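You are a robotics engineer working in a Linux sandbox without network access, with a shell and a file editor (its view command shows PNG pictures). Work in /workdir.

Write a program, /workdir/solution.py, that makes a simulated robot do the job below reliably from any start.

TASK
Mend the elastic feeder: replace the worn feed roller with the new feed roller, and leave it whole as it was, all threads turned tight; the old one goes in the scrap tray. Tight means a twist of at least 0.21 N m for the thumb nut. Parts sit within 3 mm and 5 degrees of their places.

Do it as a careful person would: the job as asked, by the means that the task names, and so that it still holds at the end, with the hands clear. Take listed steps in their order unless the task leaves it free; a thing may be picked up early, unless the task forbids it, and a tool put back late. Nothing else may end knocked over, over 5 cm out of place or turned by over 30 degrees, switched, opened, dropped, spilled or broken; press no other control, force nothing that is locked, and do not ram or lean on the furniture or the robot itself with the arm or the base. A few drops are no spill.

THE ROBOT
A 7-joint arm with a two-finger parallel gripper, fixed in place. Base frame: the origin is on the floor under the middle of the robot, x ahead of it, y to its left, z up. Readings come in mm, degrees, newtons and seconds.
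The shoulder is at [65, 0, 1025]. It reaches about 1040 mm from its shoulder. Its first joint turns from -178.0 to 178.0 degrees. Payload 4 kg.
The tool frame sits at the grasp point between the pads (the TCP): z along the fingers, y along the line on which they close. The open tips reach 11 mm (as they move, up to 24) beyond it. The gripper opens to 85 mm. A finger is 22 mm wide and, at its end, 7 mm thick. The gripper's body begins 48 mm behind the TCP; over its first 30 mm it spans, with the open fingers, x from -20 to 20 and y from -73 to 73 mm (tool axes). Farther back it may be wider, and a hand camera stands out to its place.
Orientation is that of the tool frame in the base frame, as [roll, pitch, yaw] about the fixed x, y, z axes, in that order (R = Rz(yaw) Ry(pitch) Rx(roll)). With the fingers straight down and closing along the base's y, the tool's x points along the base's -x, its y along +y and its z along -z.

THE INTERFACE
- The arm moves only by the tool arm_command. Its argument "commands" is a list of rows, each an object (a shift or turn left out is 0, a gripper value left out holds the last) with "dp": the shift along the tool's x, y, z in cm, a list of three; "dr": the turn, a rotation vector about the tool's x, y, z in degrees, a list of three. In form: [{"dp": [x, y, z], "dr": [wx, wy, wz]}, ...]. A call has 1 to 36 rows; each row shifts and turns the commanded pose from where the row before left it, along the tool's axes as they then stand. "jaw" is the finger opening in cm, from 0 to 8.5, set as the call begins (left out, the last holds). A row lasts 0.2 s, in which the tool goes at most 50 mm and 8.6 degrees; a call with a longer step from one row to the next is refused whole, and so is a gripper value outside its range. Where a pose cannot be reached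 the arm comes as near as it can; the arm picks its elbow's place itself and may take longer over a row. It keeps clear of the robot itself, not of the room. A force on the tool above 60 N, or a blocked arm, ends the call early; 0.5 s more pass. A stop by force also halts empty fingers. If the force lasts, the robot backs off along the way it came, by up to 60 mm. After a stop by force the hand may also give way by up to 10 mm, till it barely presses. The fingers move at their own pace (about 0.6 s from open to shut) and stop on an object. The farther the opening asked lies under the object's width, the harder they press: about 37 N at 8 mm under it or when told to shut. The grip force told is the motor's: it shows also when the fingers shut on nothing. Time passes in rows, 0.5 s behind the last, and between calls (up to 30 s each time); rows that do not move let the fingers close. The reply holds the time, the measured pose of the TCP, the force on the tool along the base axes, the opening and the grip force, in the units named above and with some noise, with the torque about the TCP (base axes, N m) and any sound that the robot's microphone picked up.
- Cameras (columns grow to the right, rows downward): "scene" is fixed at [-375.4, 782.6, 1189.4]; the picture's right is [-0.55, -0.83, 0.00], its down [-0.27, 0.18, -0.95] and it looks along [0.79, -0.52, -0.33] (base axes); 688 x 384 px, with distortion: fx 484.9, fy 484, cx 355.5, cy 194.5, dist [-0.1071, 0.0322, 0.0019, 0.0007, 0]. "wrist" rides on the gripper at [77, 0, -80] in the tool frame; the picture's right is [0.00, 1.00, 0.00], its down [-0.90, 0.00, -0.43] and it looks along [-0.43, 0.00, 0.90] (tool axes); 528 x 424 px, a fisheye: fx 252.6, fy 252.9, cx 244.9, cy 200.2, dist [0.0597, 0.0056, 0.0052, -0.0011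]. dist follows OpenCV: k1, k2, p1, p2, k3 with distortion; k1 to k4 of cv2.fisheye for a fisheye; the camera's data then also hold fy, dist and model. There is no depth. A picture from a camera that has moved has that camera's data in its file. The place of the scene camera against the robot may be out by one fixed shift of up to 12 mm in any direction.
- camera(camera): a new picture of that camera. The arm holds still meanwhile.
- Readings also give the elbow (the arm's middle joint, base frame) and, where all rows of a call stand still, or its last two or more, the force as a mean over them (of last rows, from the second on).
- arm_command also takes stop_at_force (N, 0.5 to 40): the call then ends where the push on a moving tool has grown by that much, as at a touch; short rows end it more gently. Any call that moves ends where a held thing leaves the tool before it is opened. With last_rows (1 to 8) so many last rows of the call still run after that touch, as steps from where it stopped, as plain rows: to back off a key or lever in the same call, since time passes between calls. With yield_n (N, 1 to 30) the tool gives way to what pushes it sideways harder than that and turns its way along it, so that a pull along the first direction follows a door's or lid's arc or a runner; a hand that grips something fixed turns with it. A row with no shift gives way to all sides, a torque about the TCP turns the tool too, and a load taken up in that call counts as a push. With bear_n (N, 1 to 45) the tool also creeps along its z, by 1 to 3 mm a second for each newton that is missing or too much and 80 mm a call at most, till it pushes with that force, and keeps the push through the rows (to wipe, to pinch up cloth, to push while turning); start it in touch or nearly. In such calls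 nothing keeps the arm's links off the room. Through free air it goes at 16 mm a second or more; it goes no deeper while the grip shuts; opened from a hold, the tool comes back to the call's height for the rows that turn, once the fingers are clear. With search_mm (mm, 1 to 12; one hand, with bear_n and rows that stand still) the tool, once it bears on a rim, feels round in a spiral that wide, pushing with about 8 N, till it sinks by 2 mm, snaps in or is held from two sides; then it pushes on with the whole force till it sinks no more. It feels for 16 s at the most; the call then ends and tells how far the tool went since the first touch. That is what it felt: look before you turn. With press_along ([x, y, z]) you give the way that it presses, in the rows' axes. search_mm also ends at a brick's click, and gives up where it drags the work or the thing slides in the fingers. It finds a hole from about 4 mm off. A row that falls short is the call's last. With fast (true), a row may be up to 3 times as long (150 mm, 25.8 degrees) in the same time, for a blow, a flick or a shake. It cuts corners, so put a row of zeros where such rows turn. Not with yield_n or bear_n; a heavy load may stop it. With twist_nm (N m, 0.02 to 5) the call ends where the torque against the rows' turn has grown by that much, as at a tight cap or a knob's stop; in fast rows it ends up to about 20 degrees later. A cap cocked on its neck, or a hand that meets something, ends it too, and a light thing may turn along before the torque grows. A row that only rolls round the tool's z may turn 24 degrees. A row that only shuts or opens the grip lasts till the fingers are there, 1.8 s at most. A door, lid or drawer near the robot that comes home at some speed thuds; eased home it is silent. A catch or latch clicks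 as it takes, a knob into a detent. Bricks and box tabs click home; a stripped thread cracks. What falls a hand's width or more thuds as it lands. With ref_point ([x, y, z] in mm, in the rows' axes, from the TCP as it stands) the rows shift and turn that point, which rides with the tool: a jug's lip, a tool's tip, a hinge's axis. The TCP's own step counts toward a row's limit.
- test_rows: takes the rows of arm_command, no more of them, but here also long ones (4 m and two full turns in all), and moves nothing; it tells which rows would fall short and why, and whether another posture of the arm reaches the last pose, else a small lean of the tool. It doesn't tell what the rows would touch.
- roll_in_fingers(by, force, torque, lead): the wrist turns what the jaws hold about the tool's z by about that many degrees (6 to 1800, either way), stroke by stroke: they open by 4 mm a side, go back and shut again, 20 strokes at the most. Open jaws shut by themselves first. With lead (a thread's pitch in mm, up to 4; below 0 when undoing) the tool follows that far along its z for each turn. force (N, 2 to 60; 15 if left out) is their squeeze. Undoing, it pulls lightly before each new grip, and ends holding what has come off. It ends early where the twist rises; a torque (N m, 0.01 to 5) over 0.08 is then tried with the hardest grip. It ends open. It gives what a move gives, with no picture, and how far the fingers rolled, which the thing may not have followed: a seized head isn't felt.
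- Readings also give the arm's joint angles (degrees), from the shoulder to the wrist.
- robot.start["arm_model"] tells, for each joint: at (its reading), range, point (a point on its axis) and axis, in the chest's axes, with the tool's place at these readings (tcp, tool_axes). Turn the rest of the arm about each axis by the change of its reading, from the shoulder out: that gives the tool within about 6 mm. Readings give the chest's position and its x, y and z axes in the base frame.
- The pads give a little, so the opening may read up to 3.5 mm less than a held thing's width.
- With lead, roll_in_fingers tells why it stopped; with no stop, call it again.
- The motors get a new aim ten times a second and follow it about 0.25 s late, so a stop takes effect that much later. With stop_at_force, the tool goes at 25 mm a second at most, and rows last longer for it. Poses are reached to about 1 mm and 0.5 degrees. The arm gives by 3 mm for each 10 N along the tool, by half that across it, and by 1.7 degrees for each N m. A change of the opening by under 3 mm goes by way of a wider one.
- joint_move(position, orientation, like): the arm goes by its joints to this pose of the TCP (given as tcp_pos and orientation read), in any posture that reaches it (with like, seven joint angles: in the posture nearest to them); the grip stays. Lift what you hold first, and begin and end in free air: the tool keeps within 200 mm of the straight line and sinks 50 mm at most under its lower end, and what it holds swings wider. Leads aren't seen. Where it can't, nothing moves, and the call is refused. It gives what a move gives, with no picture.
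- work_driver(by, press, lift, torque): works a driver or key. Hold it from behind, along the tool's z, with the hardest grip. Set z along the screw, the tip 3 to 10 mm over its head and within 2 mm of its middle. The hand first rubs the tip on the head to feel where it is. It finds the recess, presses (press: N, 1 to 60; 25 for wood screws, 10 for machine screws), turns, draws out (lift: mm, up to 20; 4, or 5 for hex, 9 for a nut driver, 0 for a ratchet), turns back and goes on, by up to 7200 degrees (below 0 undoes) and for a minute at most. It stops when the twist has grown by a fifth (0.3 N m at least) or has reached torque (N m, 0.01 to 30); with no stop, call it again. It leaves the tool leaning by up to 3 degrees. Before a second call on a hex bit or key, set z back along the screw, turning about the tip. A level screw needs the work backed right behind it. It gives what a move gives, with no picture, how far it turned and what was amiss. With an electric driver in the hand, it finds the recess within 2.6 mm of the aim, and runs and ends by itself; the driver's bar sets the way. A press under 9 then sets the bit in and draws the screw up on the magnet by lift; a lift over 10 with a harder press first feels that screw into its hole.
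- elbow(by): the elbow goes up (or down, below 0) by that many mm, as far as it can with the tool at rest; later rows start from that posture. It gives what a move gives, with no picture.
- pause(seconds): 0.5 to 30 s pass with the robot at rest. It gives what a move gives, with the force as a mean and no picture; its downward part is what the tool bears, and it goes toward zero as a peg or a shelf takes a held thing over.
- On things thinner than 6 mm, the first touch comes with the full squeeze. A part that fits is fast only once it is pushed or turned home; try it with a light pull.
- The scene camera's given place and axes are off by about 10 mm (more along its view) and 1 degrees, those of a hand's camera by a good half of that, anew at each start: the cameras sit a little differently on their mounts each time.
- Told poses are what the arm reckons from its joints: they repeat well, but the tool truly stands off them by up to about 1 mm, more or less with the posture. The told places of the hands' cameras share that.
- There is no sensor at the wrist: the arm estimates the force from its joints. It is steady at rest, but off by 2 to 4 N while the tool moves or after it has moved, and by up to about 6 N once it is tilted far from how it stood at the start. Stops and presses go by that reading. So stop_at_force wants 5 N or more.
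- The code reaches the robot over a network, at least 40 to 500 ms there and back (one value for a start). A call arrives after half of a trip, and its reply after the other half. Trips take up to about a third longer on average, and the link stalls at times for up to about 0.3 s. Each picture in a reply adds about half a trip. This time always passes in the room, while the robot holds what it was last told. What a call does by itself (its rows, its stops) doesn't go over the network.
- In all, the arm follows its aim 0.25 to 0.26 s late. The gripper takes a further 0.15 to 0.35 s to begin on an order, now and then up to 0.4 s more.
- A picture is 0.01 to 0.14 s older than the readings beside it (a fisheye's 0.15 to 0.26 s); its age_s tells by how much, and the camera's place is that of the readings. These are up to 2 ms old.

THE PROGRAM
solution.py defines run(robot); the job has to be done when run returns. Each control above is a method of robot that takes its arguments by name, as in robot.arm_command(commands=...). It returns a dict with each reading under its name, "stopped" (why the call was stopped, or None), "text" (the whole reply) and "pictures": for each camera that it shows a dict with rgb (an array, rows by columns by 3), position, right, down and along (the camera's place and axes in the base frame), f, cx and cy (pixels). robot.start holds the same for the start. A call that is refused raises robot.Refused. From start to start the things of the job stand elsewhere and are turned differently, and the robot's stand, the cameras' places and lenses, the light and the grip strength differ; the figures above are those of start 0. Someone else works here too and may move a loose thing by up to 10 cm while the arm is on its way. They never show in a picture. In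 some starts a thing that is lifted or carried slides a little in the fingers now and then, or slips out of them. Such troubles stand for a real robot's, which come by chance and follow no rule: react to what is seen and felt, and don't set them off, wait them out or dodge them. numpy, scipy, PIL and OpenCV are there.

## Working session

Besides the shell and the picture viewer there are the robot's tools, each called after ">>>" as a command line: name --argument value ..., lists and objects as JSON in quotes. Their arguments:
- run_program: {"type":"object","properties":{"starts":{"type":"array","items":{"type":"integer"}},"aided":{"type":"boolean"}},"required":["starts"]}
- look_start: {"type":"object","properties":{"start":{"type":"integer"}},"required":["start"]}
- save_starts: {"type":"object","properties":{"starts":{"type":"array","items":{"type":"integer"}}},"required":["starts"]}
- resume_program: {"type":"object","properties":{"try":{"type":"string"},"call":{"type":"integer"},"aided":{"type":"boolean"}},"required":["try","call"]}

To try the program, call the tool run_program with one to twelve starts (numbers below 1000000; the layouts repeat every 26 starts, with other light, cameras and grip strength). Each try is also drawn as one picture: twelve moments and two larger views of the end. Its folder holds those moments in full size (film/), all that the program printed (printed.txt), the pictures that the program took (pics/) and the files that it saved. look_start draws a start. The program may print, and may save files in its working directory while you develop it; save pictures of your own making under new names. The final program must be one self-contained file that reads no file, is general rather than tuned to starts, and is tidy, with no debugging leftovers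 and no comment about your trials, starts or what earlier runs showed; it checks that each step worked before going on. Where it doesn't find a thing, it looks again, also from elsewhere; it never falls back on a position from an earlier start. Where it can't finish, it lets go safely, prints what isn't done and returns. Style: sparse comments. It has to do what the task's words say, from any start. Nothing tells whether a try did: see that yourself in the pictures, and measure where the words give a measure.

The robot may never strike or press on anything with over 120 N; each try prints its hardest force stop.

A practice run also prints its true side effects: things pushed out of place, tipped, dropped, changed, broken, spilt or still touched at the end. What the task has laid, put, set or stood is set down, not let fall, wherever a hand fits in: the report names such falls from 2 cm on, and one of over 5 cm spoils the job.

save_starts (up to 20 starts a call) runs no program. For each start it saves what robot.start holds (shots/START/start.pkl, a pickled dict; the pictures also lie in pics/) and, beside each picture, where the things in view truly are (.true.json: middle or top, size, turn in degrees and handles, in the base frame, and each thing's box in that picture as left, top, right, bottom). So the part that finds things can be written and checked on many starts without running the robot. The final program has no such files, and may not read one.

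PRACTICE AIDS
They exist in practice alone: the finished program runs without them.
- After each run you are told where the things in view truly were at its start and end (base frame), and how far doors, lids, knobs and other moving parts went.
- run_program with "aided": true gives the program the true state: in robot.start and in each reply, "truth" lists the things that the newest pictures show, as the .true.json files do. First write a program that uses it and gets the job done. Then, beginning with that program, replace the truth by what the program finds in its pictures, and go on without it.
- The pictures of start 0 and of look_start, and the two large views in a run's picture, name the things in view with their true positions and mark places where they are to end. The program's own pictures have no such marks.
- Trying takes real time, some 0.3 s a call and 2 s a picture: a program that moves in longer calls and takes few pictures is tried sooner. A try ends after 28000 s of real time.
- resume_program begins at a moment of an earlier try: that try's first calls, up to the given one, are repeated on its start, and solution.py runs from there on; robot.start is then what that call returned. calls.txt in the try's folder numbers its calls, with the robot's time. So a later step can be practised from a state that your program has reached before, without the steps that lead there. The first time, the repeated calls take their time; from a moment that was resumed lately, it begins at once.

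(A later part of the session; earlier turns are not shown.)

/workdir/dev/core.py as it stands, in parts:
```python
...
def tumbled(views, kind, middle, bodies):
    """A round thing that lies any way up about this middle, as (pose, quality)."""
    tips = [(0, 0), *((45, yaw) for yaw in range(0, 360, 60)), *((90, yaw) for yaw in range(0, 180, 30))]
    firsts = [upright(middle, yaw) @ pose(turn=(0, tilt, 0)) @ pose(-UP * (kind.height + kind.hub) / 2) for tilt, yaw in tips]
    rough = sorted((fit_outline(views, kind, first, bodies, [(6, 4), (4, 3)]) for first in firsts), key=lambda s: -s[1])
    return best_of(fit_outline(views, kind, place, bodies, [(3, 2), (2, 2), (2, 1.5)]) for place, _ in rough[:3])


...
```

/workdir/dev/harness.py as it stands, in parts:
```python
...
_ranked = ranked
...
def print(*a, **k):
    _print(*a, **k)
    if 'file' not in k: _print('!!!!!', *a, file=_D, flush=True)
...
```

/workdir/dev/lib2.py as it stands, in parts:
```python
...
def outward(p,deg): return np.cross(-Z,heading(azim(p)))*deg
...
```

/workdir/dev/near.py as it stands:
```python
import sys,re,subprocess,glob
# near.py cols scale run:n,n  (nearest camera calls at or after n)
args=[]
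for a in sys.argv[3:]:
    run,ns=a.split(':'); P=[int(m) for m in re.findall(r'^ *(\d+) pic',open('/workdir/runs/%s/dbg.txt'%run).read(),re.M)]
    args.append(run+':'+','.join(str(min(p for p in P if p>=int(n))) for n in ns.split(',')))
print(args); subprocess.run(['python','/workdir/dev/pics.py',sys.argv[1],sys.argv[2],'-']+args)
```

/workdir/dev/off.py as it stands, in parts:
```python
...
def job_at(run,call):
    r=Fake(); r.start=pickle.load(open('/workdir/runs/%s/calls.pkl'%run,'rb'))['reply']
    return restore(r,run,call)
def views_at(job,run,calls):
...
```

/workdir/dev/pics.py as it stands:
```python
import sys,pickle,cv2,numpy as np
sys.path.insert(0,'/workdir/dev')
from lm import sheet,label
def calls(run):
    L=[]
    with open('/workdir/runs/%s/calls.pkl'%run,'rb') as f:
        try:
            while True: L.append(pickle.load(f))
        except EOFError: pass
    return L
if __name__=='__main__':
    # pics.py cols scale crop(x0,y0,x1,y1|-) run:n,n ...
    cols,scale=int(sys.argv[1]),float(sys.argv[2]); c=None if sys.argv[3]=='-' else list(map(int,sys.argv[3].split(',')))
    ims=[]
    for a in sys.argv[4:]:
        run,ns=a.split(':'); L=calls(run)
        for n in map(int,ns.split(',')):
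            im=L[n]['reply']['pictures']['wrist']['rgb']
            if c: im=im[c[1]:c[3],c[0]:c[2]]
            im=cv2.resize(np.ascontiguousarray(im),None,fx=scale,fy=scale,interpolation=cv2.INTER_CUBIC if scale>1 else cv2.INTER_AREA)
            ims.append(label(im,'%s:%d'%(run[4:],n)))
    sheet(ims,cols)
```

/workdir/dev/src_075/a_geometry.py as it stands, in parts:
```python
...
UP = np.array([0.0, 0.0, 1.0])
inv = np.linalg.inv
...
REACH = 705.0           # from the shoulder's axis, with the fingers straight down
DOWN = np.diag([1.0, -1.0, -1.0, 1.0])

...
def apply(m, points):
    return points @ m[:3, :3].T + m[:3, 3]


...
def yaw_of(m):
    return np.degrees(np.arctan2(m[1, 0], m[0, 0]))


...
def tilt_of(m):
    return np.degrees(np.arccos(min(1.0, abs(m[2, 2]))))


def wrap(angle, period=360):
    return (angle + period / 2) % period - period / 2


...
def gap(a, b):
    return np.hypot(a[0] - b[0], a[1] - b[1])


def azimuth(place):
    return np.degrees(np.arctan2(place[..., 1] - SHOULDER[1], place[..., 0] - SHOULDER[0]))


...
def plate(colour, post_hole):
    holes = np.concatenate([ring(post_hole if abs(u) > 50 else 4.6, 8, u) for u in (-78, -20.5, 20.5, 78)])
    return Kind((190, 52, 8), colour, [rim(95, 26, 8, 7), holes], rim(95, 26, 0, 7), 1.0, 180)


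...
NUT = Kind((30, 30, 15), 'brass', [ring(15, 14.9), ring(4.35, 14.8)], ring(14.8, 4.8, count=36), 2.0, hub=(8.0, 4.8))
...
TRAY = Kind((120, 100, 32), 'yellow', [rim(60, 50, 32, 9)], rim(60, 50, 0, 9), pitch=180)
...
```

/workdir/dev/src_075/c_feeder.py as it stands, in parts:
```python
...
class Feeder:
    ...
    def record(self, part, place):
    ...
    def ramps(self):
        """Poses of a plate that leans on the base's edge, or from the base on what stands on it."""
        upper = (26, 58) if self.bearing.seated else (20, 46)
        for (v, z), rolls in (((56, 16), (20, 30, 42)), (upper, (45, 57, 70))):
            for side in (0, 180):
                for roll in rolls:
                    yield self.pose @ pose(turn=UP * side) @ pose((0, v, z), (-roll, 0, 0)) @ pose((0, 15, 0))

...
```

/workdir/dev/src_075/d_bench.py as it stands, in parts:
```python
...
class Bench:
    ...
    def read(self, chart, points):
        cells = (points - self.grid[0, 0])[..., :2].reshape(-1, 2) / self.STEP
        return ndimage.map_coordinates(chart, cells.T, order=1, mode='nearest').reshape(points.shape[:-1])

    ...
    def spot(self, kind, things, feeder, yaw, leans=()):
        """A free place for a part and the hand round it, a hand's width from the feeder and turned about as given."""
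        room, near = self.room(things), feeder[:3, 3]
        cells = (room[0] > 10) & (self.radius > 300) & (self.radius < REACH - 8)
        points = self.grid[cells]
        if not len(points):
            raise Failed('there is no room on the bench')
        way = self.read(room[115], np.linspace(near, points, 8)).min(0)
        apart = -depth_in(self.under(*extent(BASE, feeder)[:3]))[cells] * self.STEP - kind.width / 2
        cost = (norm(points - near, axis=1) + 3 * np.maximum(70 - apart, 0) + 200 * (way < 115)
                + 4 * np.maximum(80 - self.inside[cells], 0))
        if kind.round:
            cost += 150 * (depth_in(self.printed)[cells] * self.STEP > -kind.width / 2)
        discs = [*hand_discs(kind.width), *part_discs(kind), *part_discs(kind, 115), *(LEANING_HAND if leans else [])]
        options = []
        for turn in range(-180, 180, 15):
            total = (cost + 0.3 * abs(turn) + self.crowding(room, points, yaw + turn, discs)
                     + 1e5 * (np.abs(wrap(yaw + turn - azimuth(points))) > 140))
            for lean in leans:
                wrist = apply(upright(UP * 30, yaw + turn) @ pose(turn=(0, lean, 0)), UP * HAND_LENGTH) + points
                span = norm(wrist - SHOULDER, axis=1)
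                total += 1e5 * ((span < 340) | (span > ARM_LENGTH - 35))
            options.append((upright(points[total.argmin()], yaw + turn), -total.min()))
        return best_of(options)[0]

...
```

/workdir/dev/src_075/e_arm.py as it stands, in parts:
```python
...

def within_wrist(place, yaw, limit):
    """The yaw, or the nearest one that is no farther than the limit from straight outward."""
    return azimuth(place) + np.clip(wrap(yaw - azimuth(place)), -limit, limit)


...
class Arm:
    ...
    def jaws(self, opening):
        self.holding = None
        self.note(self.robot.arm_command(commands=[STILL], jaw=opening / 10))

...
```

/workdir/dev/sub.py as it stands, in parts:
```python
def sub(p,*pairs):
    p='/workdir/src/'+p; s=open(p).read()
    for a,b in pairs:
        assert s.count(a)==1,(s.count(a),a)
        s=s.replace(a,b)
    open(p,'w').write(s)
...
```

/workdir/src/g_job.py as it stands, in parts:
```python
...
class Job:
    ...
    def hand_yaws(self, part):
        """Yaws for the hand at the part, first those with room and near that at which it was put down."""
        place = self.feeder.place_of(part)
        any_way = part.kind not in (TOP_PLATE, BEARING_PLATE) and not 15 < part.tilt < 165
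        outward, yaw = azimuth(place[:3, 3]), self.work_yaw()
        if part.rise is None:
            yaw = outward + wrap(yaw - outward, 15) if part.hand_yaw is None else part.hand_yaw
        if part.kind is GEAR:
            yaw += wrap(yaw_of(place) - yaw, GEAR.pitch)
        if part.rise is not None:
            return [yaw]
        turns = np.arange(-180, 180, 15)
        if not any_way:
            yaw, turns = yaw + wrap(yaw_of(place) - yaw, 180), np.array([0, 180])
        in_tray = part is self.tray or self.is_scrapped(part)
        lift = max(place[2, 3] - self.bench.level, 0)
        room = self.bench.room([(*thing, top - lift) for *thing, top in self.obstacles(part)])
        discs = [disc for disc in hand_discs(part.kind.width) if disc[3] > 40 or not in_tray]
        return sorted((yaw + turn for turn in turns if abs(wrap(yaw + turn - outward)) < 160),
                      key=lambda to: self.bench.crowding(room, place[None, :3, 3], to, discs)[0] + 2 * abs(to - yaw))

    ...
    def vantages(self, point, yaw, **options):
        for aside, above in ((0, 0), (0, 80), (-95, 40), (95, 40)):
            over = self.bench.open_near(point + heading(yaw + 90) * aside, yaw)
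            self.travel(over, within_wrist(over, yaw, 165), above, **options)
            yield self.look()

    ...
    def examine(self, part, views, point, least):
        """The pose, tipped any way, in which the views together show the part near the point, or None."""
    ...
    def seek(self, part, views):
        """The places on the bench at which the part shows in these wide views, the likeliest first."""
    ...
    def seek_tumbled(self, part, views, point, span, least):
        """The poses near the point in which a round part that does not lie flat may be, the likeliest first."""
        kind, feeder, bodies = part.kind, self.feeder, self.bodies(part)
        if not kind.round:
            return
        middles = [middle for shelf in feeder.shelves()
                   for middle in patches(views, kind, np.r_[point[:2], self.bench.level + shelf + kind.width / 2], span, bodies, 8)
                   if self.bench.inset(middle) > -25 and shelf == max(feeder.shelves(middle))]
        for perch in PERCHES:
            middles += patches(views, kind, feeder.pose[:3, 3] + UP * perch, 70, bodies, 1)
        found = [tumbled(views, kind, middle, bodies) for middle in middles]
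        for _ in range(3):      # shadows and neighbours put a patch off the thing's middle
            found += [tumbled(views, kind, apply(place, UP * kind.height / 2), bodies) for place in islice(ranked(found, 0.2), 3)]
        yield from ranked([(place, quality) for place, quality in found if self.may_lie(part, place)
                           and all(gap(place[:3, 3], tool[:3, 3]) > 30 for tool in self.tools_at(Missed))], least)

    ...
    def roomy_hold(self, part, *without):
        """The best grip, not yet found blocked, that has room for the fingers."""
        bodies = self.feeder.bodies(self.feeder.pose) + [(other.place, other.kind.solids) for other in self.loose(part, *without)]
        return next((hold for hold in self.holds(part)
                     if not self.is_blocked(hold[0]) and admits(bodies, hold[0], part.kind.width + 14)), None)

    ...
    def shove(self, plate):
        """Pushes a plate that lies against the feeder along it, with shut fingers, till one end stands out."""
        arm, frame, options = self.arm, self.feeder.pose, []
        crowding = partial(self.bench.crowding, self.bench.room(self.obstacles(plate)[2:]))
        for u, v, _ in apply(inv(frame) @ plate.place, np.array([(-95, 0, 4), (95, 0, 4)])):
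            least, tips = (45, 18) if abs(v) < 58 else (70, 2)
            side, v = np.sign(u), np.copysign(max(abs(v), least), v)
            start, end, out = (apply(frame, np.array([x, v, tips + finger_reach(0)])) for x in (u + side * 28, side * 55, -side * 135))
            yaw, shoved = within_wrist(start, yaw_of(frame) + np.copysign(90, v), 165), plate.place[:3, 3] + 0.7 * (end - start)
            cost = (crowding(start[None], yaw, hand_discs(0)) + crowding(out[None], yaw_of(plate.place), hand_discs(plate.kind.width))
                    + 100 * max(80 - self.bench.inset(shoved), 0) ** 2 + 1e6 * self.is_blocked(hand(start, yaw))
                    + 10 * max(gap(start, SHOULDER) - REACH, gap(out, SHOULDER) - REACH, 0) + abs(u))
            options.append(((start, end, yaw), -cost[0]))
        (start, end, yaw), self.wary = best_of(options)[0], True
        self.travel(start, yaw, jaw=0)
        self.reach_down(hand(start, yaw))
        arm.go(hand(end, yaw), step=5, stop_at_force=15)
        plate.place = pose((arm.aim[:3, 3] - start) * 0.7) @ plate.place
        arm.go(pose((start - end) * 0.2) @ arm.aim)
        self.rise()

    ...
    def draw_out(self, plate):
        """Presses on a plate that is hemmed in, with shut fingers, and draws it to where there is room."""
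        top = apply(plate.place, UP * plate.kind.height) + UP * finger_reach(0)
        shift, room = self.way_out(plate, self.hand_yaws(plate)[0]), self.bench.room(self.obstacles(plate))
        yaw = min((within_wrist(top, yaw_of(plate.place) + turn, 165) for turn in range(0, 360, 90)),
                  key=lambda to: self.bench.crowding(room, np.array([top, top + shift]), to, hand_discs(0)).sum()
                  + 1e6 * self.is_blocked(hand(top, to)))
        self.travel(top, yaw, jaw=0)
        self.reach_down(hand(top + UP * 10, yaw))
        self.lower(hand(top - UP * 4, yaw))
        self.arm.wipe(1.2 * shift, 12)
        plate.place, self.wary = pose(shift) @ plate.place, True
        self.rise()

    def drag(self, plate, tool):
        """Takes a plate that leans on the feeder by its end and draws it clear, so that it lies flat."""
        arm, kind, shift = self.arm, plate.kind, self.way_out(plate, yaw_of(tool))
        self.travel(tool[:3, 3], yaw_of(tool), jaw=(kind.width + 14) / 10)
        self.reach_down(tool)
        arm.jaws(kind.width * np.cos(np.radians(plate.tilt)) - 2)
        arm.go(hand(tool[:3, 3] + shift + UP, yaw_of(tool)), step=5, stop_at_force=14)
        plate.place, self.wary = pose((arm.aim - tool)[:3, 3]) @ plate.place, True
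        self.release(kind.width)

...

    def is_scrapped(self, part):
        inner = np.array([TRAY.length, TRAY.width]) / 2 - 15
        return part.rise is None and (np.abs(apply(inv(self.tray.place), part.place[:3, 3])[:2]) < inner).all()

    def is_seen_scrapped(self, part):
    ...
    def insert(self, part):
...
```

```bash
cd /workdir; dev/story.sh 078_start5211 | tail -2 | cut -c1-700; echo; dev/story.sh 078_start5212 | tail -2 | cut -c1-500; n=$(grep -n "did not get" runs/078_start5212/dbg.txt | head -1 | cut -d: -f1); sed -n "$((n-14)),$((n+12))p" runs/078_start5212/dbg.txt | cut -c1-210; echo; dev/story.sh 078_start5213 | tail -2 | cut -c1-2500
```

```text
DROP thumb nut at [ 47.5 -19.  143.9]; q.75/.25; q.80/.49; found@138 r- t13/180; grip30; q.73/.32; found@159 r- t13/None; grip30; q.70/.28; found@179 r- t0/None; grip52; 
DROP top plate at [ 38.2   3.3 139.9]; q.59/.33; found@201 r- t63/None; MADE ROOM (25s); q.25/.25; NOTFOUND@217 r- t63/None; survey; q.27/.19; q.31/.30; NOTFOUND@237 r- t0/None; survey; q.13; survey; q; q.26/.25; NOTFOUND@274 r- t63/None; !!274 Stopped: the top plate is not to be found. Not done: take off the top plate; take off the ; 

DROP thumb nut at [ -6.6 -65.9 143.9]; q.63/.17; q.84/.18; found@118 r- t0/0; 
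DROP thumb nut at [ 61.9 -32.9 143.9]; !!158 thumb nut: the arm did not get to its place; !!170 thumb nut: the arm did not get to its place; !!183 thumb nut: the arm did not get to its place; !!195 thumb nut: the arm did not get to its place; !!207 thumb nut: the arm did not get to its place; !!219 thumb nut: the arm did not get to its place; !!231 thumb nut: the arm did not get to its place; !!243 thumb nut: the arm did not get to its place; !!255 thumb nut: the arm did not get to its place; !!
148 446 travel/travel/move n=6 jaw=4.4 [671.5, 165.7, 845.6] [179.6, -0.2, -143.9] F [-0.1, -0.7, -0.1] w 44.5 j7 172   
149 447 travel/travel/move n=3 jaw=4.4 [671.4, 163.8, 846.8] [-179.9, -0.1, -143.9] F [-0.2, -0.7, -0.2] w 44.5 j7 172   
150 pic vantages/look/look
     # track True q0.71 [697.4 228.  703.8] -83.7 true [697.0, 228.0, 754.0] err [0.4 0.  0.3] yaw -84.0/-83.7 tilt 0 
151 450 travel/travel/move n=4 jaw=4.4 [671.3, 163.3, 927.0] [-179.9, -0.1, -143.9] F [-1.0, -1.0, -0.1] w 44.5 j7 175   
152 pic vantages/look/look
     # track True q0.64 [697.5 228.3 703.8] -83.6 true [697.0, 228.0, 754.0] err [0.5 0.3 0.3] yaw -84.0/-83.6 tilt 0 
153 452 travel/travel/move n=3 [614.6, 239.7, 926.0] [-179.7, -0.1, -141.5] F [-1.0, 0.0, -0.5] w 44.5 j7 165   
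154 453 travel/travel/move n=3 jaw=4.4 [615.2, 239.9, 886.4] [-179.9, -0.1, -141.4] F [0.4, -0.3, 0.8] w 44.5 j7 163   
155 pic vantages/look/look
     # track True q0.75 [697.8 228.  703.8] -83.7 true [697.0, 228.0, 754.0] err [ 0.8 -0.   0.3] yaw -84.0/-83.7 tilt 0 
156 457 travel/travel/move n=7 jaw=4.4 [694.3, 131.6, 886.5] [-180.0, 0.1, -143.0] F [-0.5, 0.3, 0.6] w 44.5 j7 176  {'out of reach, approached as far as the arm can': 'row 4 (row 4: joint 7 at its end (1 is at
157 458 travel/travel/move n=4 jaw=4.4 [694.6, 128.8, 886.3] [-180.0, 0.1, -143.5] F [-0.4, 1.4, 0.1] w 44.5 j7 175  {'out of reach, approached as far as the arm can': 'row 1 (row 1: joint 7 at its end (1 is at
158 459 travel/travel/move n=4 jaw=4.4 [696.0, 125.8, 885.1] [180.0, 0.1, -144.0] F [-0.1, 1.3, 0.5] w 44.5 j7 175  {'out of reach, approached as far as the arm can': 'row 1 (row 1: joint 7 at its end (1 is at 
!!!!! thumb nut: the arm did not get to its place; trying again
159 461 recover/release/open_round n=5 jaw=5.85 [695.9, 125.7, 886.3] [180.0, 0.1, -144.0] F [-0.1, 1.0, 0.3] w 58.5 j7 175   
160 463 travel/travel/move n=2 [670.9, 163.9, 886.5] [-179.8, 0.1, -144.0] F [0.2, -0.5, -0.1] w 58.5 j7 168   
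161 464 travel/travel/move n=3 jaw=4.4 [670.6, 163.7, 846.3] [180.0, 0.1, -143.5] F [1.0, -0.6, 0.3] w 44.5 j7 167   
162 pic vantages/look/look
     # track True q0.72 [697.5 227.8 703.8] -83.6 true [697.0, 228.0, 754.0] err [ 0.5 -0.2  0.3] yaw -84.0/-83.6 tilt 0 
163 467 travel/travel/move n=4 jaw=4.4 [671.0, 164.7, 926.7] [-179.9, 0.1, -143.5] F [0.0, -0.3, -0.2] w 44.5 j7 171   
164 pic vantages/look/look
     # track True q0.64 [697.4 228.2 703.8] -83.6 true [697.0, 228.0, 754.0] err [0.4 0.2 0.3] yaw -84.0/-83.6 tilt 0 
165 469 travel/travel/move n=3 [614.3, 240.7, 926.5] [-179.7, 0.1, -141.8] F [-0.7, -0.2, -0.8] w 44.5 j7 159   
166 470 travel/travel/move n=3 jaw=4.4 [614.5, 241.1, 886.2] [-179.9, 0.1, -141.8] F [-0.7, -0.5, 1.3] w 44.5 j7 158   
167 pic vantages/look/look
     # track True q0.74 [697.8 228.1 703.8] -83.7 true [697.0, 228.0, 754.0] err [0.8 0.1 0.3] yaw -84.0/-83.7 tilt 0 

DROP top plate at [  0.  115.  139.9]; q.75/.38; found@349 r- t20/20; !!355 top plate: it slid in the fingers; q.69/.39; q.66/.35; found@381 r- t0/0; grip52; !!387 top plate: it slid in the fingers; !!388 top plate: it slipped from the fingers; q.50/.26; q.72/.31; found@410 r- t9/8; grip52; q.72/.39; found@430 r- t0/0; grip52; found@445 r0.0 t0/0; grip30; 
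DROP thumb nut at [ 78.   -0.  143.9]; q.35/.32; q.65/.43; q.66/.43; q.43/.31; NOTFOUND@465 r- t0/0 err[78.8 73.5  0.4]; survey; q.48/.31; q.35/.31; q.39/.34; q.39/.35; q.35/.33; NOTFOUND@488 r- t0/0 err[ 337.3 -137.9    0.4]; q.36/.34; q.48/.41; q.49/.41; found@498 r- t81/0 err[ 275.3 -247.6   10.5]; !!501 thumb nut: something is in the way of the hand; q.32/.31; q.54/.51; q.54/.54; found@513 r- t71/0 err[ 242.5 -162.6   14. ]; !!516 thumb nut: something is in the way of the hand; q.31/.31; q.55/.48; found@527 r- t79/0 err[ 321.3 -126.8    9.1]; !!529 thumb nut: something is in the way of the hand; q.33/.33; q.47/.44; q.48/.47; found@540 r- t79/0 err[ 358.1 -195.9   16.9]; !!544 thumb nut: something is in the way of the hand; q.34/.30; q.48/.43; q.49/.43; q.34/.32; q.44/.44; q.48/.46; q.48/.47; q.47/.45; q.32/.30; q.37/.36; q.37/.37; q.38/.37; q.37/.36; NOTFOUND@587 r- t82/0 err[ 337.2 -134.7    8.7]; survey; q.53/.50; q.39/.35; q.43/.37; q.43/.38; q.43/.39; NOTFOUND@610 r- t0/0 err[ 362.  -201.7    0.4]; q.38/.33; q.37/.35; q.35/.35; NOTFOUND@624 r- t0/0 err[ 337.9 -137.6    0.4]; q.60/.55; q.60/.59; q.62/.60; q.62/.55; q.31/.30; q.37/.36; q.38/.37; q.37/.35; NOTFOUND@637 r- t53/0 err[ 331.2 -140.1   23.3]; q.35/.31; q.52/.41; q.52/.42; q.52/.39; q.34/.33; q.43/.42; q.44/.43; NOTFOUND@661 r- t76/0 err[ 230.7 -177.7   11.8]; survey; q.33/.29; q.36/.32; q.52/.45; q.53/.46; found@684 r- t80/0 err[ 275.6 -247.2   12.3]; !!687 thumb nut: something is in the way of the hand; q.33/.32; q.54/.53; q.55/.54; q.55/.55; found@699 r- t71/0 err[ 243.8 -162.4   13.9]; !!702 thumb nut: something is in the way of the hand; q.32/.32; q.47/.46; q.50/.47; q.50/.48; found@714 r- t73/0 err[ 335.5 -133.8   15.1]; !!718 thumb nut: something is in the way of the hand; q.31/.29; q.35/.35; q.38/.35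; q.39/.38; q.39/.35; NOTFOUND@731 r- t73/0 err[ 335.5 -133.8   15.1]; survey; q.51/.49; q.38/.34; q.44/.39; q.45/.39; q.46/.45; q.46/.46; found@754 r- t78/0 err[ 356.3 -201.6   18.5]; grip3; !!760 thumb nut: the fingers did not close on it; q.36/.35; q.47/.39; q.34/.33; q.45/.43; q.47/.45; q.53/.47; q.47/.44; found@791 r- t73/0 err[ 229.8 -175.9   14.9]; !!794 thumb nut: something is in the way of the hand; q.32/.32; q.37/.37; q.39/.39; q.41/.39; q.39/.37; NOTFOUND@807 r- t73/0 err[ 229.8 -175.9   14.9]; survey; q.38/.33; q.37/.36; q.45/.41; q.51/.49; q.51/.46; found@830 r- t74/0 err[ 326.  -129.    12.9]; !!834 thumb nut: something is in the way of the hand; q.34/.31; q.36/.36; NOTFOUN
```

```bash
cd /workdir; python dev/near.py 4 0.72 078_start5213:458,461,463,465 078_start5211:194,197,199,201,210,213,215,217; grep -E "ranked" runs/078_start5211/dbg.txt | tail -12 | head -5 | cut -c1-150; awk '/DROP thumb nut at \[ 78/{f=1} f&&/ranked/{print; if(++n>2) exit}' runs/078_start5213/dbg.txt | cut -c1-150; grep -E "^20[2-9] " runs/078_start5211/dbg.txt | cut -c1-190
```

```text
['078_start5213:458,463,463,465', '078_start5211:194,199,199,201,210,215,215,217']
     # ranked 0.45 ['[ 626. -137.  701.] 10 q0.70', '[ 505. -135.  702.] 2 q0.28']
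     # ranked 0.6 ['[651. -38. 744.] 63 q0.59', '[649. -34. 751.] 55 q0.33']
     # ranked 0.45 ['[651. -38. 744.] 63 q0.59', '[649. -34. 751.] 55 q0.33']
     # ranked 0.6 ['[685. -17. 744.] 57 q0.25', '[674. -19. 744.] 6 q0.25']
     # ranked 0.45 ['[685. -17. 744.] 57 q0.25', '[674. -19. 744.] 6 q0.25']
     # ranked 0.6 ['[387. 257. 715.] 7 q0.35', '[390. 269. 717.] 4 q0.32']
     # ranked 0.45 ['[387. 257. 715.] 7 q0.35', '[390. 269. 717.] 4 q0.32']
     # ranked 0.2 ['[382. 260. 708.] 24 q0.65', '[518. 435. 718.] 88 q0.43']
202 522 travel/travel/move n=22 [582.6, -79.8, 886.2] [179.8, 0.1, 28.2] F [1.2, 0.7, 0.8] w 66.3 j7 9   
203 523 travel/travel/move n=3 jaw=6.6 [582.5, -78.8, 845.6] [179.9, 0.1, 28.1] F [1.3, 0.5, 1.0] w 66.3 j7 6   
204 528 gain_hold/drag/reach_down n=22 sf=10 [582.7, -79.4, 739.7] [179.9, 0.2, 28.1] F [1.5, 0.1, 1.6] w 66.3 j7 1   
205 530 gain_hold/drag/jaws n=1 jaw=2.16 [582.7, -79.5, 740.0] [179.9, 0.2, 28.5] F [1.2, 0.0, 0.7] w 21.3 j7 2   
206 531 gain_hold/drag n=21 sf=14 [593.7, -84.1, 739.4] [-179.8, 0.8, 28.7] F [-2.5, -0.9, 0.5] w 21.6 j7 4 stopped in row 6: the force on the tool changed by as much as was asked; the comma
207 534 drag/release/open_round n=5 jaw=6.6 [594.8, -82.5, 740.5] [-179.8, 0.0, 28.2] F [0.2, 0.9, -0.4] w 66.0 j7 3   
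208 535 drag/release/rise n=3 [594.7, -82.7, 846.8] [-179.8, -0.1, 28.2] F [0.2, -0.5, -0.4] w 66.0 j7 8   
209 536 travel/travel/move n=5 jaw=6.6 [663.8, -41.5, 846.1] [-179.8, 0.0, 28.2] F [0.4, 0.0, -0.2] w 66.0 j7 9   
```

View /workdir/dev/m.png

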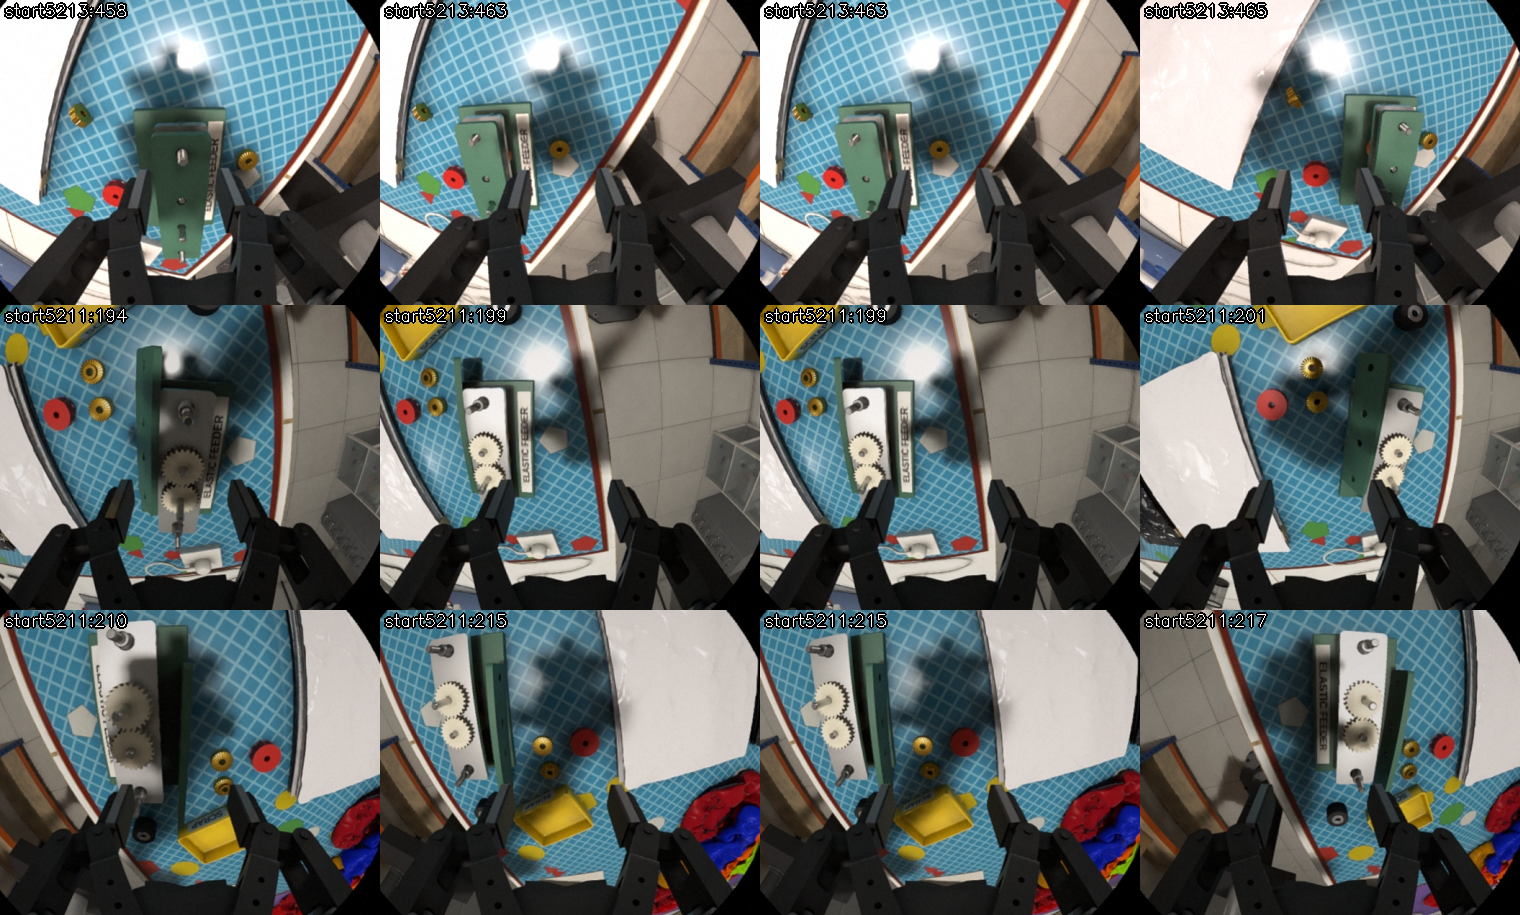

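```bash
cd /workdir; cat > /tmp/ed.py <<'E'
import sys; sys.path.insert(0,'/workdir/dev')
from sub import *
sub('e_arm.py',
('''def within_wrist(place, yaw, limit):
    """The yaw, or the nearest one that is no farther than the limit from straight outward."""
    return azimuth(place) + np.clip(wrap(yaw - azimuth(place)), -limit, limit)''',
'''def within_wrist(place, yaw):
    """The yaw, or the nearest one that the last joint allows at this place."""
    return azimuth(place) + np.clip(wrap(yaw - azimuth(place)), -WRIST, WRIST)'''))
sub('a_geometry.py',("DOWN = np.diag","WRIST = 145.0           # how far the hand may turn from straight outward, wherever the elbow is\nDOWN = np.diag"))
sub('d_bench.py',("azimuth(points))) > 140))","azimuth(points))) > WRIST - 5))"))
sub('g_job.py',
("if abs(wrap(yaw + turn - outward)) < 160)","if abs(wrap(yaw + turn - outward)) < WRIST)"),
("within_wrist(over, yaw, 165)","within_wrist(over, yaw)"),
("np.copysign(90, v), 165)","np.copysign(90, v))"),
("yaw_of(plate.place) + turn, 165)","yaw_of(plate.place) + turn)"),
("arm.jaws(kind.width * np.cos(np.radians(plate.tilt)) - 2)","arm.jaws(max(kind.width * np.cos(np.radians(plate.tilt)) - 2, 4))"),
('''        found = [tumbled(views, kind, middle, bodies) for middle in middles]
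''','''        if kind is NUT:         # the tray's corners look like brass
            middles = [middle for middle in middles if not self.is_over_tray(middle, 15)]
        found = [tumbled(views, kind, middle, bodies) for middle in middles]
'''),
('''    def is_scrapped(self, part):
        inner = np.array([TRAY.length, TRAY.width]) / 2 - 15
        return part.rise is None and (np.abs(apply(inv(self.tray.place), part.place[:3, 3])[:2]) < inner).all()
''','''    def is_over_tray(self, point, extra):
        return (np.abs(apply(inv(self.tray.place), point)[:2]) < np.array([TRAY.length, TRAY.width]) / 2 + extra).all()

    def is_scrapped(self, part):
        return part.rise is None and self.is_over_tray(part.place[:3, 3], -15)
'''))
sub('c_feeder.py',
('''"""Poses of a plate that leans on the base's edge, or from the base on what stands on it."""''','''"""Poses of a plate that leans on the base's edge, or from the base on what stands on it, or stands on edge."""'''),
("(upper, (45, 57, 70))):","(upper, (45, 57, 70)), *((edge, [87]) for edge in ((36, 57), (47, 57), (60, 41)))):"))
E
python /tmp/ed.py; cat > dev/t_p.py <<'E'
exec(open('/workdir/dev/off.py').read())
import time
def ranked(found, least):
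    if 0.3<least<0.5: print('  ',[(apply(inv(f.pose),apply(p,UP*K.height/2)).round().tolist(),round(tilt_of(p)),round(float(q),2)) for p,q in sorted(found,key=lambda s:-s[1])[:3]])
    return _ranked(found,least)
run='078_start5211'; job=job_at(run,217); f=job.feeder; part=f.top; K=part.kind; views=views_at(job,run,range(209,218))
t=time.time(); p=job.examine(part,views,part.place[:3,3],0.45); print(len(views),time.time()-t,p is not None)
if p is not None:
    f.record(part,p); h=job.roomy_hold(part); print(part.tilt, h and (apply(inv(f.pose),h[0][:3,3]),h[1][0,3]))
run='078_start5213'; job=job_at(run,465); f=job.feeder; part=[n for n in f.nuts if gap(n.place[:3,3],(458,332))<30][0]; K=part.kind
print('true',apply(inv(f.pose),np.array([518,435,718.])))
views=views_at(job,run,range(457,466)); print(job.examine(part,views,part.place[:3,3],0.45))
views=views_at(job,run,range(466,478)); print(len(views),[apply(inv(f.pose),p[:3,3]) for p in islice(job.seek(part,views),2)],[apply(inv(f.pose),p[:3,3]) for p in islice(job.seek_tumbled(part,views,part.place[:3,3],500,0.35),3)])
E
python dev/t_p.py
```

```text
   [([9.0, 30.0, 45.0], 4, 0.26), ([-2.0, 38.0, 42.0], 57, 0.25), ([-2.0, 30.0, 45.0], 4, 0.25)]
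4 46.726011514663696 False
true [102.7 115.9  14.1]
   [([34.0, -94.0, 18.0], 7, 0.35), ([34.0, -83.0, 21.0], 4, 0.32), ([38.0, -86.0, 31.0], 7, 0.25)]
   [([99.0, 122.0, 14.0], 88, 0.43), ([99.0, 122.0, 14.0], 88, 0.43), ([99.0, 122.0, 14.0], 88, 0.43)]
None
   [([289.0, 32.0, 17.0], 81, 0.44), ([289.0, 32.0, 17.0], 81, 0.43), ([289.0, 32.0, 17.0], 83, 0.43)]
3 [array([ 391.2, -118.7,   -0. ]), array([ 361.5, -239.6,   -0. ])] [array([281.9,  29.4,  15.7]), array([305.1,  36.8,  13. ]), array([286.1, -35.8,  13.1])]
```

```bash
cd /workdir; ls; ls src dev; wc -l src/*; grep -n "ramps" -A22 src/c_feeder.py | head -80
```

```text
dev
pics
runs
shots
solution.py
src
start0
dev:
build.py
case_fix.txt
case_multi.txt
case_pdrop.txt
case_press.txt
cast.pkl
cols.py
core.py
ctx.sh
dims.py
dims2.py
dims3.py
dv.py
harness.py
lib0.py
lib1.py
lib2.py
lm.py
m.png
m1.png
m2.png
map.py
map0.py
mkprep.py
mont.py
near.py
off.py
ortho.py
pics.py
prep.pkl
reach.py
s0.txt
s1.txt
sc0.png
sc1.png
sc2.png
seekm.py
solution_075.py
src_014
src_028
src_054
src_067
src_071
src_075
story.sh
sub.py
summ.py
t_acq.py
t_az.py
t_az2.py
t_cam.py
t_cast.py
t_cast2.py
t_col.py
t_elb.py
t_exam.py
t_gain.py
t_h.py
t_hold.py
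t_hold2.py
t_hold3.py
t_inv.py
t_inv2.py
t_loc.py
t_map.py
t_mount.py
t_moved.py
t_p.py
t_p2.py
t_plan.py
t_ramp.py
t_seat.py
t_sheet.py
t_state.py
t_surv.py
t_trk.py
t_tum.py
t_tum2.py
t_wb.py
tum.py
upics.py
v0.py
wr0.png
wr1.png
wr2.png
x_drag.py
x_drop.py
x_end.py
x_fix.py
x_lean.py
x_multi.py
x_pdrop.py
x_prep.py
x_press.py
x_slide.py
x_tight.py
x_tumble.py

src:
a_geometry.py
b_vision.py
c_feeder.py
d_bench.py
e_arm.py
f_setup.py
g_job.py
  197 src/a_geometry.py
  325 src/b_vision.py
  104 src/c_feeder.py
  154 src/d_bench.py
  161 src/e_arm.py
  126 src/f_setup.py
  737 src/g_job.py
 1804 total
65:    def ramps(self):
66-        """Poses of a plate that leans on the base's edge, or from the base on what stands on it, or stands on edge."""
67-        upper = (26, 58) if self.bearing.seated else (20, 46)
68-        for (v, z), rolls in (((56, 16), (20, 30, 42)), (upper, (45, 57, 70)), *((edge, [87]) for edge in ((36, 57), (47, 57), (60, 41)))):
69-            for side in (0, 180):
70-                for roll in rolls:
71-                    yield self.pose @ pose(turn=UP * side) @ pose((0, v, z), (-roll, 0, 0)) @ pose((0, 15, 0))
72-
73-    def edges(self, view, at, bodies=()):
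74-        items, found = self.items(), []
75-        for kind, seat in items:
76-            if kind is not GEAR:
77-                others = [(at @ s, k.solids) for k, s in items if s is not seat]
78-                edges = view.edges_of(kind, at @ seat, [(at, SHAFTS), *others, *bodies])[0]
79-                edges[:, 0] += seat[:3, 3]
80-                found.append(edges)
81-        return np.concatenate(found)
82-
83-    def fit(self, view, at, bodies=(), rise=0.01):
84-        """The pose near the one given that fits the picture best, and how well it fits (0 to 1)."""
85-        for reaches in ((6, 4, 3), (2, 1.5, 1.5)):
86-            edges = self.edges(view, at, bodies)
87-            if len(edges) < 30:
```

```bash
cd /workdir; diff dev/src_075/c_feeder.py src/c_feeder.py; for f in a_geometry b_vision d_bench e_arm f_setup g_job; do echo "== $f"; diff dev/src_075/$f.py src/$f.py; done
```

```text
66c66
<         """Poses of a plate that leans on the base's edge, or from the base on what stands on it."""
---
>         """Poses of a plate that leans on the base's edge, or from the base on what stands on it, or stands on edge."""
68c68
<         for (v, z), rolls in (((56, 16), (20, 30, 42)), (upper, (45, 57, 70))):
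---
>         for (v, z), rolls in (((56, 16), (20, 30, 42)), (upper, (45, 57, 70)), *((edge, [87]) for edge in ((36, 57), (47, 57), (60, 41)))):
== a_geometry
17a18
> WRIST = 145.0           # how far the hand may turn from straight outward, wherever the elbow is
== b_vision
== d_bench
138c138
<                      + 1e5 * (np.abs(wrap(yaw + turn - azimuth(points))) > 140))
---
>                      + 1e5 * (np.abs(wrap(yaw + turn - azimuth(points))) > WRIST - 5))
== e_arm
33,35c33,35
< def within_wrist(place, yaw, limit):
<     """The yaw, or the nearest one that is no farther than the limit from straight outward."""
<     return azimuth(place) + np.clip(wrap(yaw - azimuth(place)), -limit, limit)
---
> def within_wrist(place, yaw):
>     """The yaw, or the nearest one that the last joint allows at this place."""
>     return azimuth(place) + np.clip(wrap(yaw - azimuth(place)), -WRIST, WRIST)
== f_setup
== g_job
11a12
> PERCHES = (64, 76, 88)  # over the bench: the middle of a part that is caught between the shafts
83c84
<         return sorted((yaw + turn for turn in turns if abs(wrap(yaw + turn - outward)) < 160),
---
>         return sorted((yaw + turn for turn in turns if abs(wrap(yaw + turn - outward)) < WRIST),
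119c120
<             self.travel(over, within_wrist(over, yaw, 165), above, **options)
---
>             self.travel(over, within_wrist(over, yaw), above, **options)
177c178
<         return next(chain(sure, ranked(found, max(least, 0.33)), self.seek_tumbled(part, views, point, 160, least)), None)
---
>         return next(chain(sure, ranked(found, least), self.seek_tumbled(part, views, point, 160, least)), None)
191,196c192,204
<         kind, bodies, found = part.kind, self.bodies(part), []
<         half = UP * kind.width / 2
<         for shelf in self.feeder.shelves() if kind.round else []:
<             middles = patches(views, kind, np.r_[point[:2], self.bench.level + shelf] + half, span, bodies, 8)
<             found += [tumbled(views, kind, middle, bodies) for middle in middles
<                       if self.bench.inset(middle) > -25 and shelf == max(self.feeder.shelves(middle))]
---
>         kind, feeder, bodies = part.kind, self.feeder, self.bodies(part)
>         if not kind.round:
>             return
>         middles = [middle for shelf in feeder.shelves()
>                    for middle in patches(views, kind, np.r_[point[:2], self.bench.level + shelf + kind.width / 2], span, bodies, 8)
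>                    if self.bench.inset(middle) > -25 and shelf == max(feeder.shelves(middle))]
>         for perch in PERCHES:
>             middles += patches(views, kind, feeder.pose[:3, 3] + UP * perch, 70, bodies, 1)
>         if kind is NUT:         # the tray's corners look like brass
>             middles = [middle for middle in middles if not self.is_over_tray(middle, 15)]
>         found = [tumbled(views, kind, middle, bodies) for middle in middles]
>         for _ in range(3):      # shadows and neighbours put a patch off the thing's middle
>             found += [tumbled(views, kind, apply(place, UP * kind.height / 2), bodies) for place in islice(ranked(found, 0.2), 3)]
237c245,246
<         if not (self.wary and self.find_near(part, 0.24)):      # among other things it shows less well
---
>         may_be_half_hidden = self.wary and not self.tools_at(Missed)
>         if not (may_be_half_hidden and self.find_near(part, least=0.33)):
321c330
<             yaw, shoved = within_wrist(start, yaw_of(frame) + np.copysign(90, v), 165), plate.place[:3, 3] + 0.7 * (end - start)
---
>             yaw, shoved = within_wrist(start, yaw_of(frame) + np.copysign(90, v)), plate.place[:3, 3] + 0.7 * (end - start)
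348c357
<         yaw = min((within_wrist(top, yaw_of(plate.place) + turn, 165) for turn in range(0, 360, 90)),
---
>         yaw = min((within_wrist(top, yaw_of(plate.place) + turn) for turn in range(0, 360, 90)),
363c372
<         arm.jaws(kind.width * np.cos(np.radians(plate.tilt)) - 2)
---
>         arm.jaws(max(kind.width * np.cos(np.radians(plate.tilt)) - 2, 4))
491a501,503
>     def is_over_tray(self, point, extra):
>         return (np.abs(apply(inv(self.tray.place), point)[:2]) < np.array([TRAY.length, TRAY.width]) / 2 + extra).all()
> 
493,494c505
<         inner = np.array([TRAY.length, TRAY.width]) / 2 - 15
<         return part.rise is None and (np.abs(apply(inv(self.tray.place), part.place[:3, 3])[:2]) < inner).all()
---
>         return part.rise is None and self.is_over_tray(part.place[:3, 3], -15)
```

```bash
cd /workdir; cp dev/src_075/c_feeder.py src/c_feeder.py; python dev/build.py; python -c "import solution"; grep -n "hand_yaws" -B2 -A4 src/g_job.py | head -120; wc -l solution.py
```

```text
64-        return [tool for error, tool in self.mishaps if isinstance(error, kind)]
65-
66:    def hand_yaws(self, part):
67-        """Yaws for the hand at the part, first those with room and near that at which it was put down."""
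68-        place = self.feeder.place_of(part)
69-        any_way = part.kind not in (TOP_PLATE, BEARING_PLATE) and not 15 < part.tilt < 165
70-        outward, yaw = azimuth(place[:3, 3]), self.work_yaw()
--
212-        for _ in range(4):
213-            point, views = feeder.place_of(part)[:3, 3], []
214:            for view in self.vantages(point, self.hand_yaws(part)[0], **options):
215-                views.append(view)
216-                if gap(point, feeder.pose[:3, 3]) < 120:
217-                    self.track(view)
218-                place = None if part.tilt or (self.wary and part.rise is None) else self.recognise(view, part)
--
261-    def round_holds(self, part, depth):
262-        """Upright grips, and slanted ones for a part that lies beside something tall."""
263:        kind, point, yaws = part.kind, self.feeder.place_of(part)[:3, 3], self.hand_yaws(part)
264-        holds = [(hand(point + UP * depth, yaw), pose(UP * depth) @ DOWN) for yaw in yaws]
265-        if part.rise is not None or part.tilt:
266-            return holds
267-        crowding = partial(self.bench.crowding, self.bench.room(self.obstacles(part)), point[None], discs=SLANTED_HAND)
--
273-    def plate_holds(self, plate, depth):
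274-        """Grips across a loose plate, from its middle to its ends."""
275:        kind, place, yaw = plate.kind, plate.place, self.hand_yaws(plate)[0]
276-        offsets = (80, 60, 40, 20) if self.tools_at(Blocked) else (20, 40, 60, 80)
277-        for along in (0, *np.ravel([(-offset, offset) for offset in offsets])):
278-            sides = apply(place, np.array([(along, side * kind.width / 2, kind.height / 2) for side in (-1, 1)]))
279-            point = np.r_[sides.mean(0)[:2], max(sides[:, 2].min() - kind.height / 2, self.bench.level)]
--
354-        """Presses on a plate that is hemmed in, with shut fingers, and draws it to where there is room."""
355-        top = apply(plate.place, UP * plate.kind.height) + UP * finger_reach(0)
356:        shift, room = self.way_out(plate, self.hand_yaws(plate)[0]), self.bench.room(self.obstacles(plate))
357-        yaw = min((within_wrist(top, yaw_of(plate.place) + turn) for turn in range(0, 360, 90)),
358-                  key=lambda to: self.bench.crowding(room, np.array([top, top + shift]), to, hand_discs(0)).sum()
359-                  + 1e6 * self.is_blocked(hand(top, to)))
360-        self.travel(top, yaw, jaw=0)
--
493-    def scrap(self, part):
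494-        self.locate(self.tray)
495:        point, yaw = self.tray.place[:3, 3] + UP * 4, self.hand_yaws(self.tray)[0]
496-        self.travel(point, yaw)
497-        if not self.set_down(point, yaw):
498-            raise Mishap('it does not go down into the tray')
499-        self.release(part.kind.width)
1804 solution.py
```

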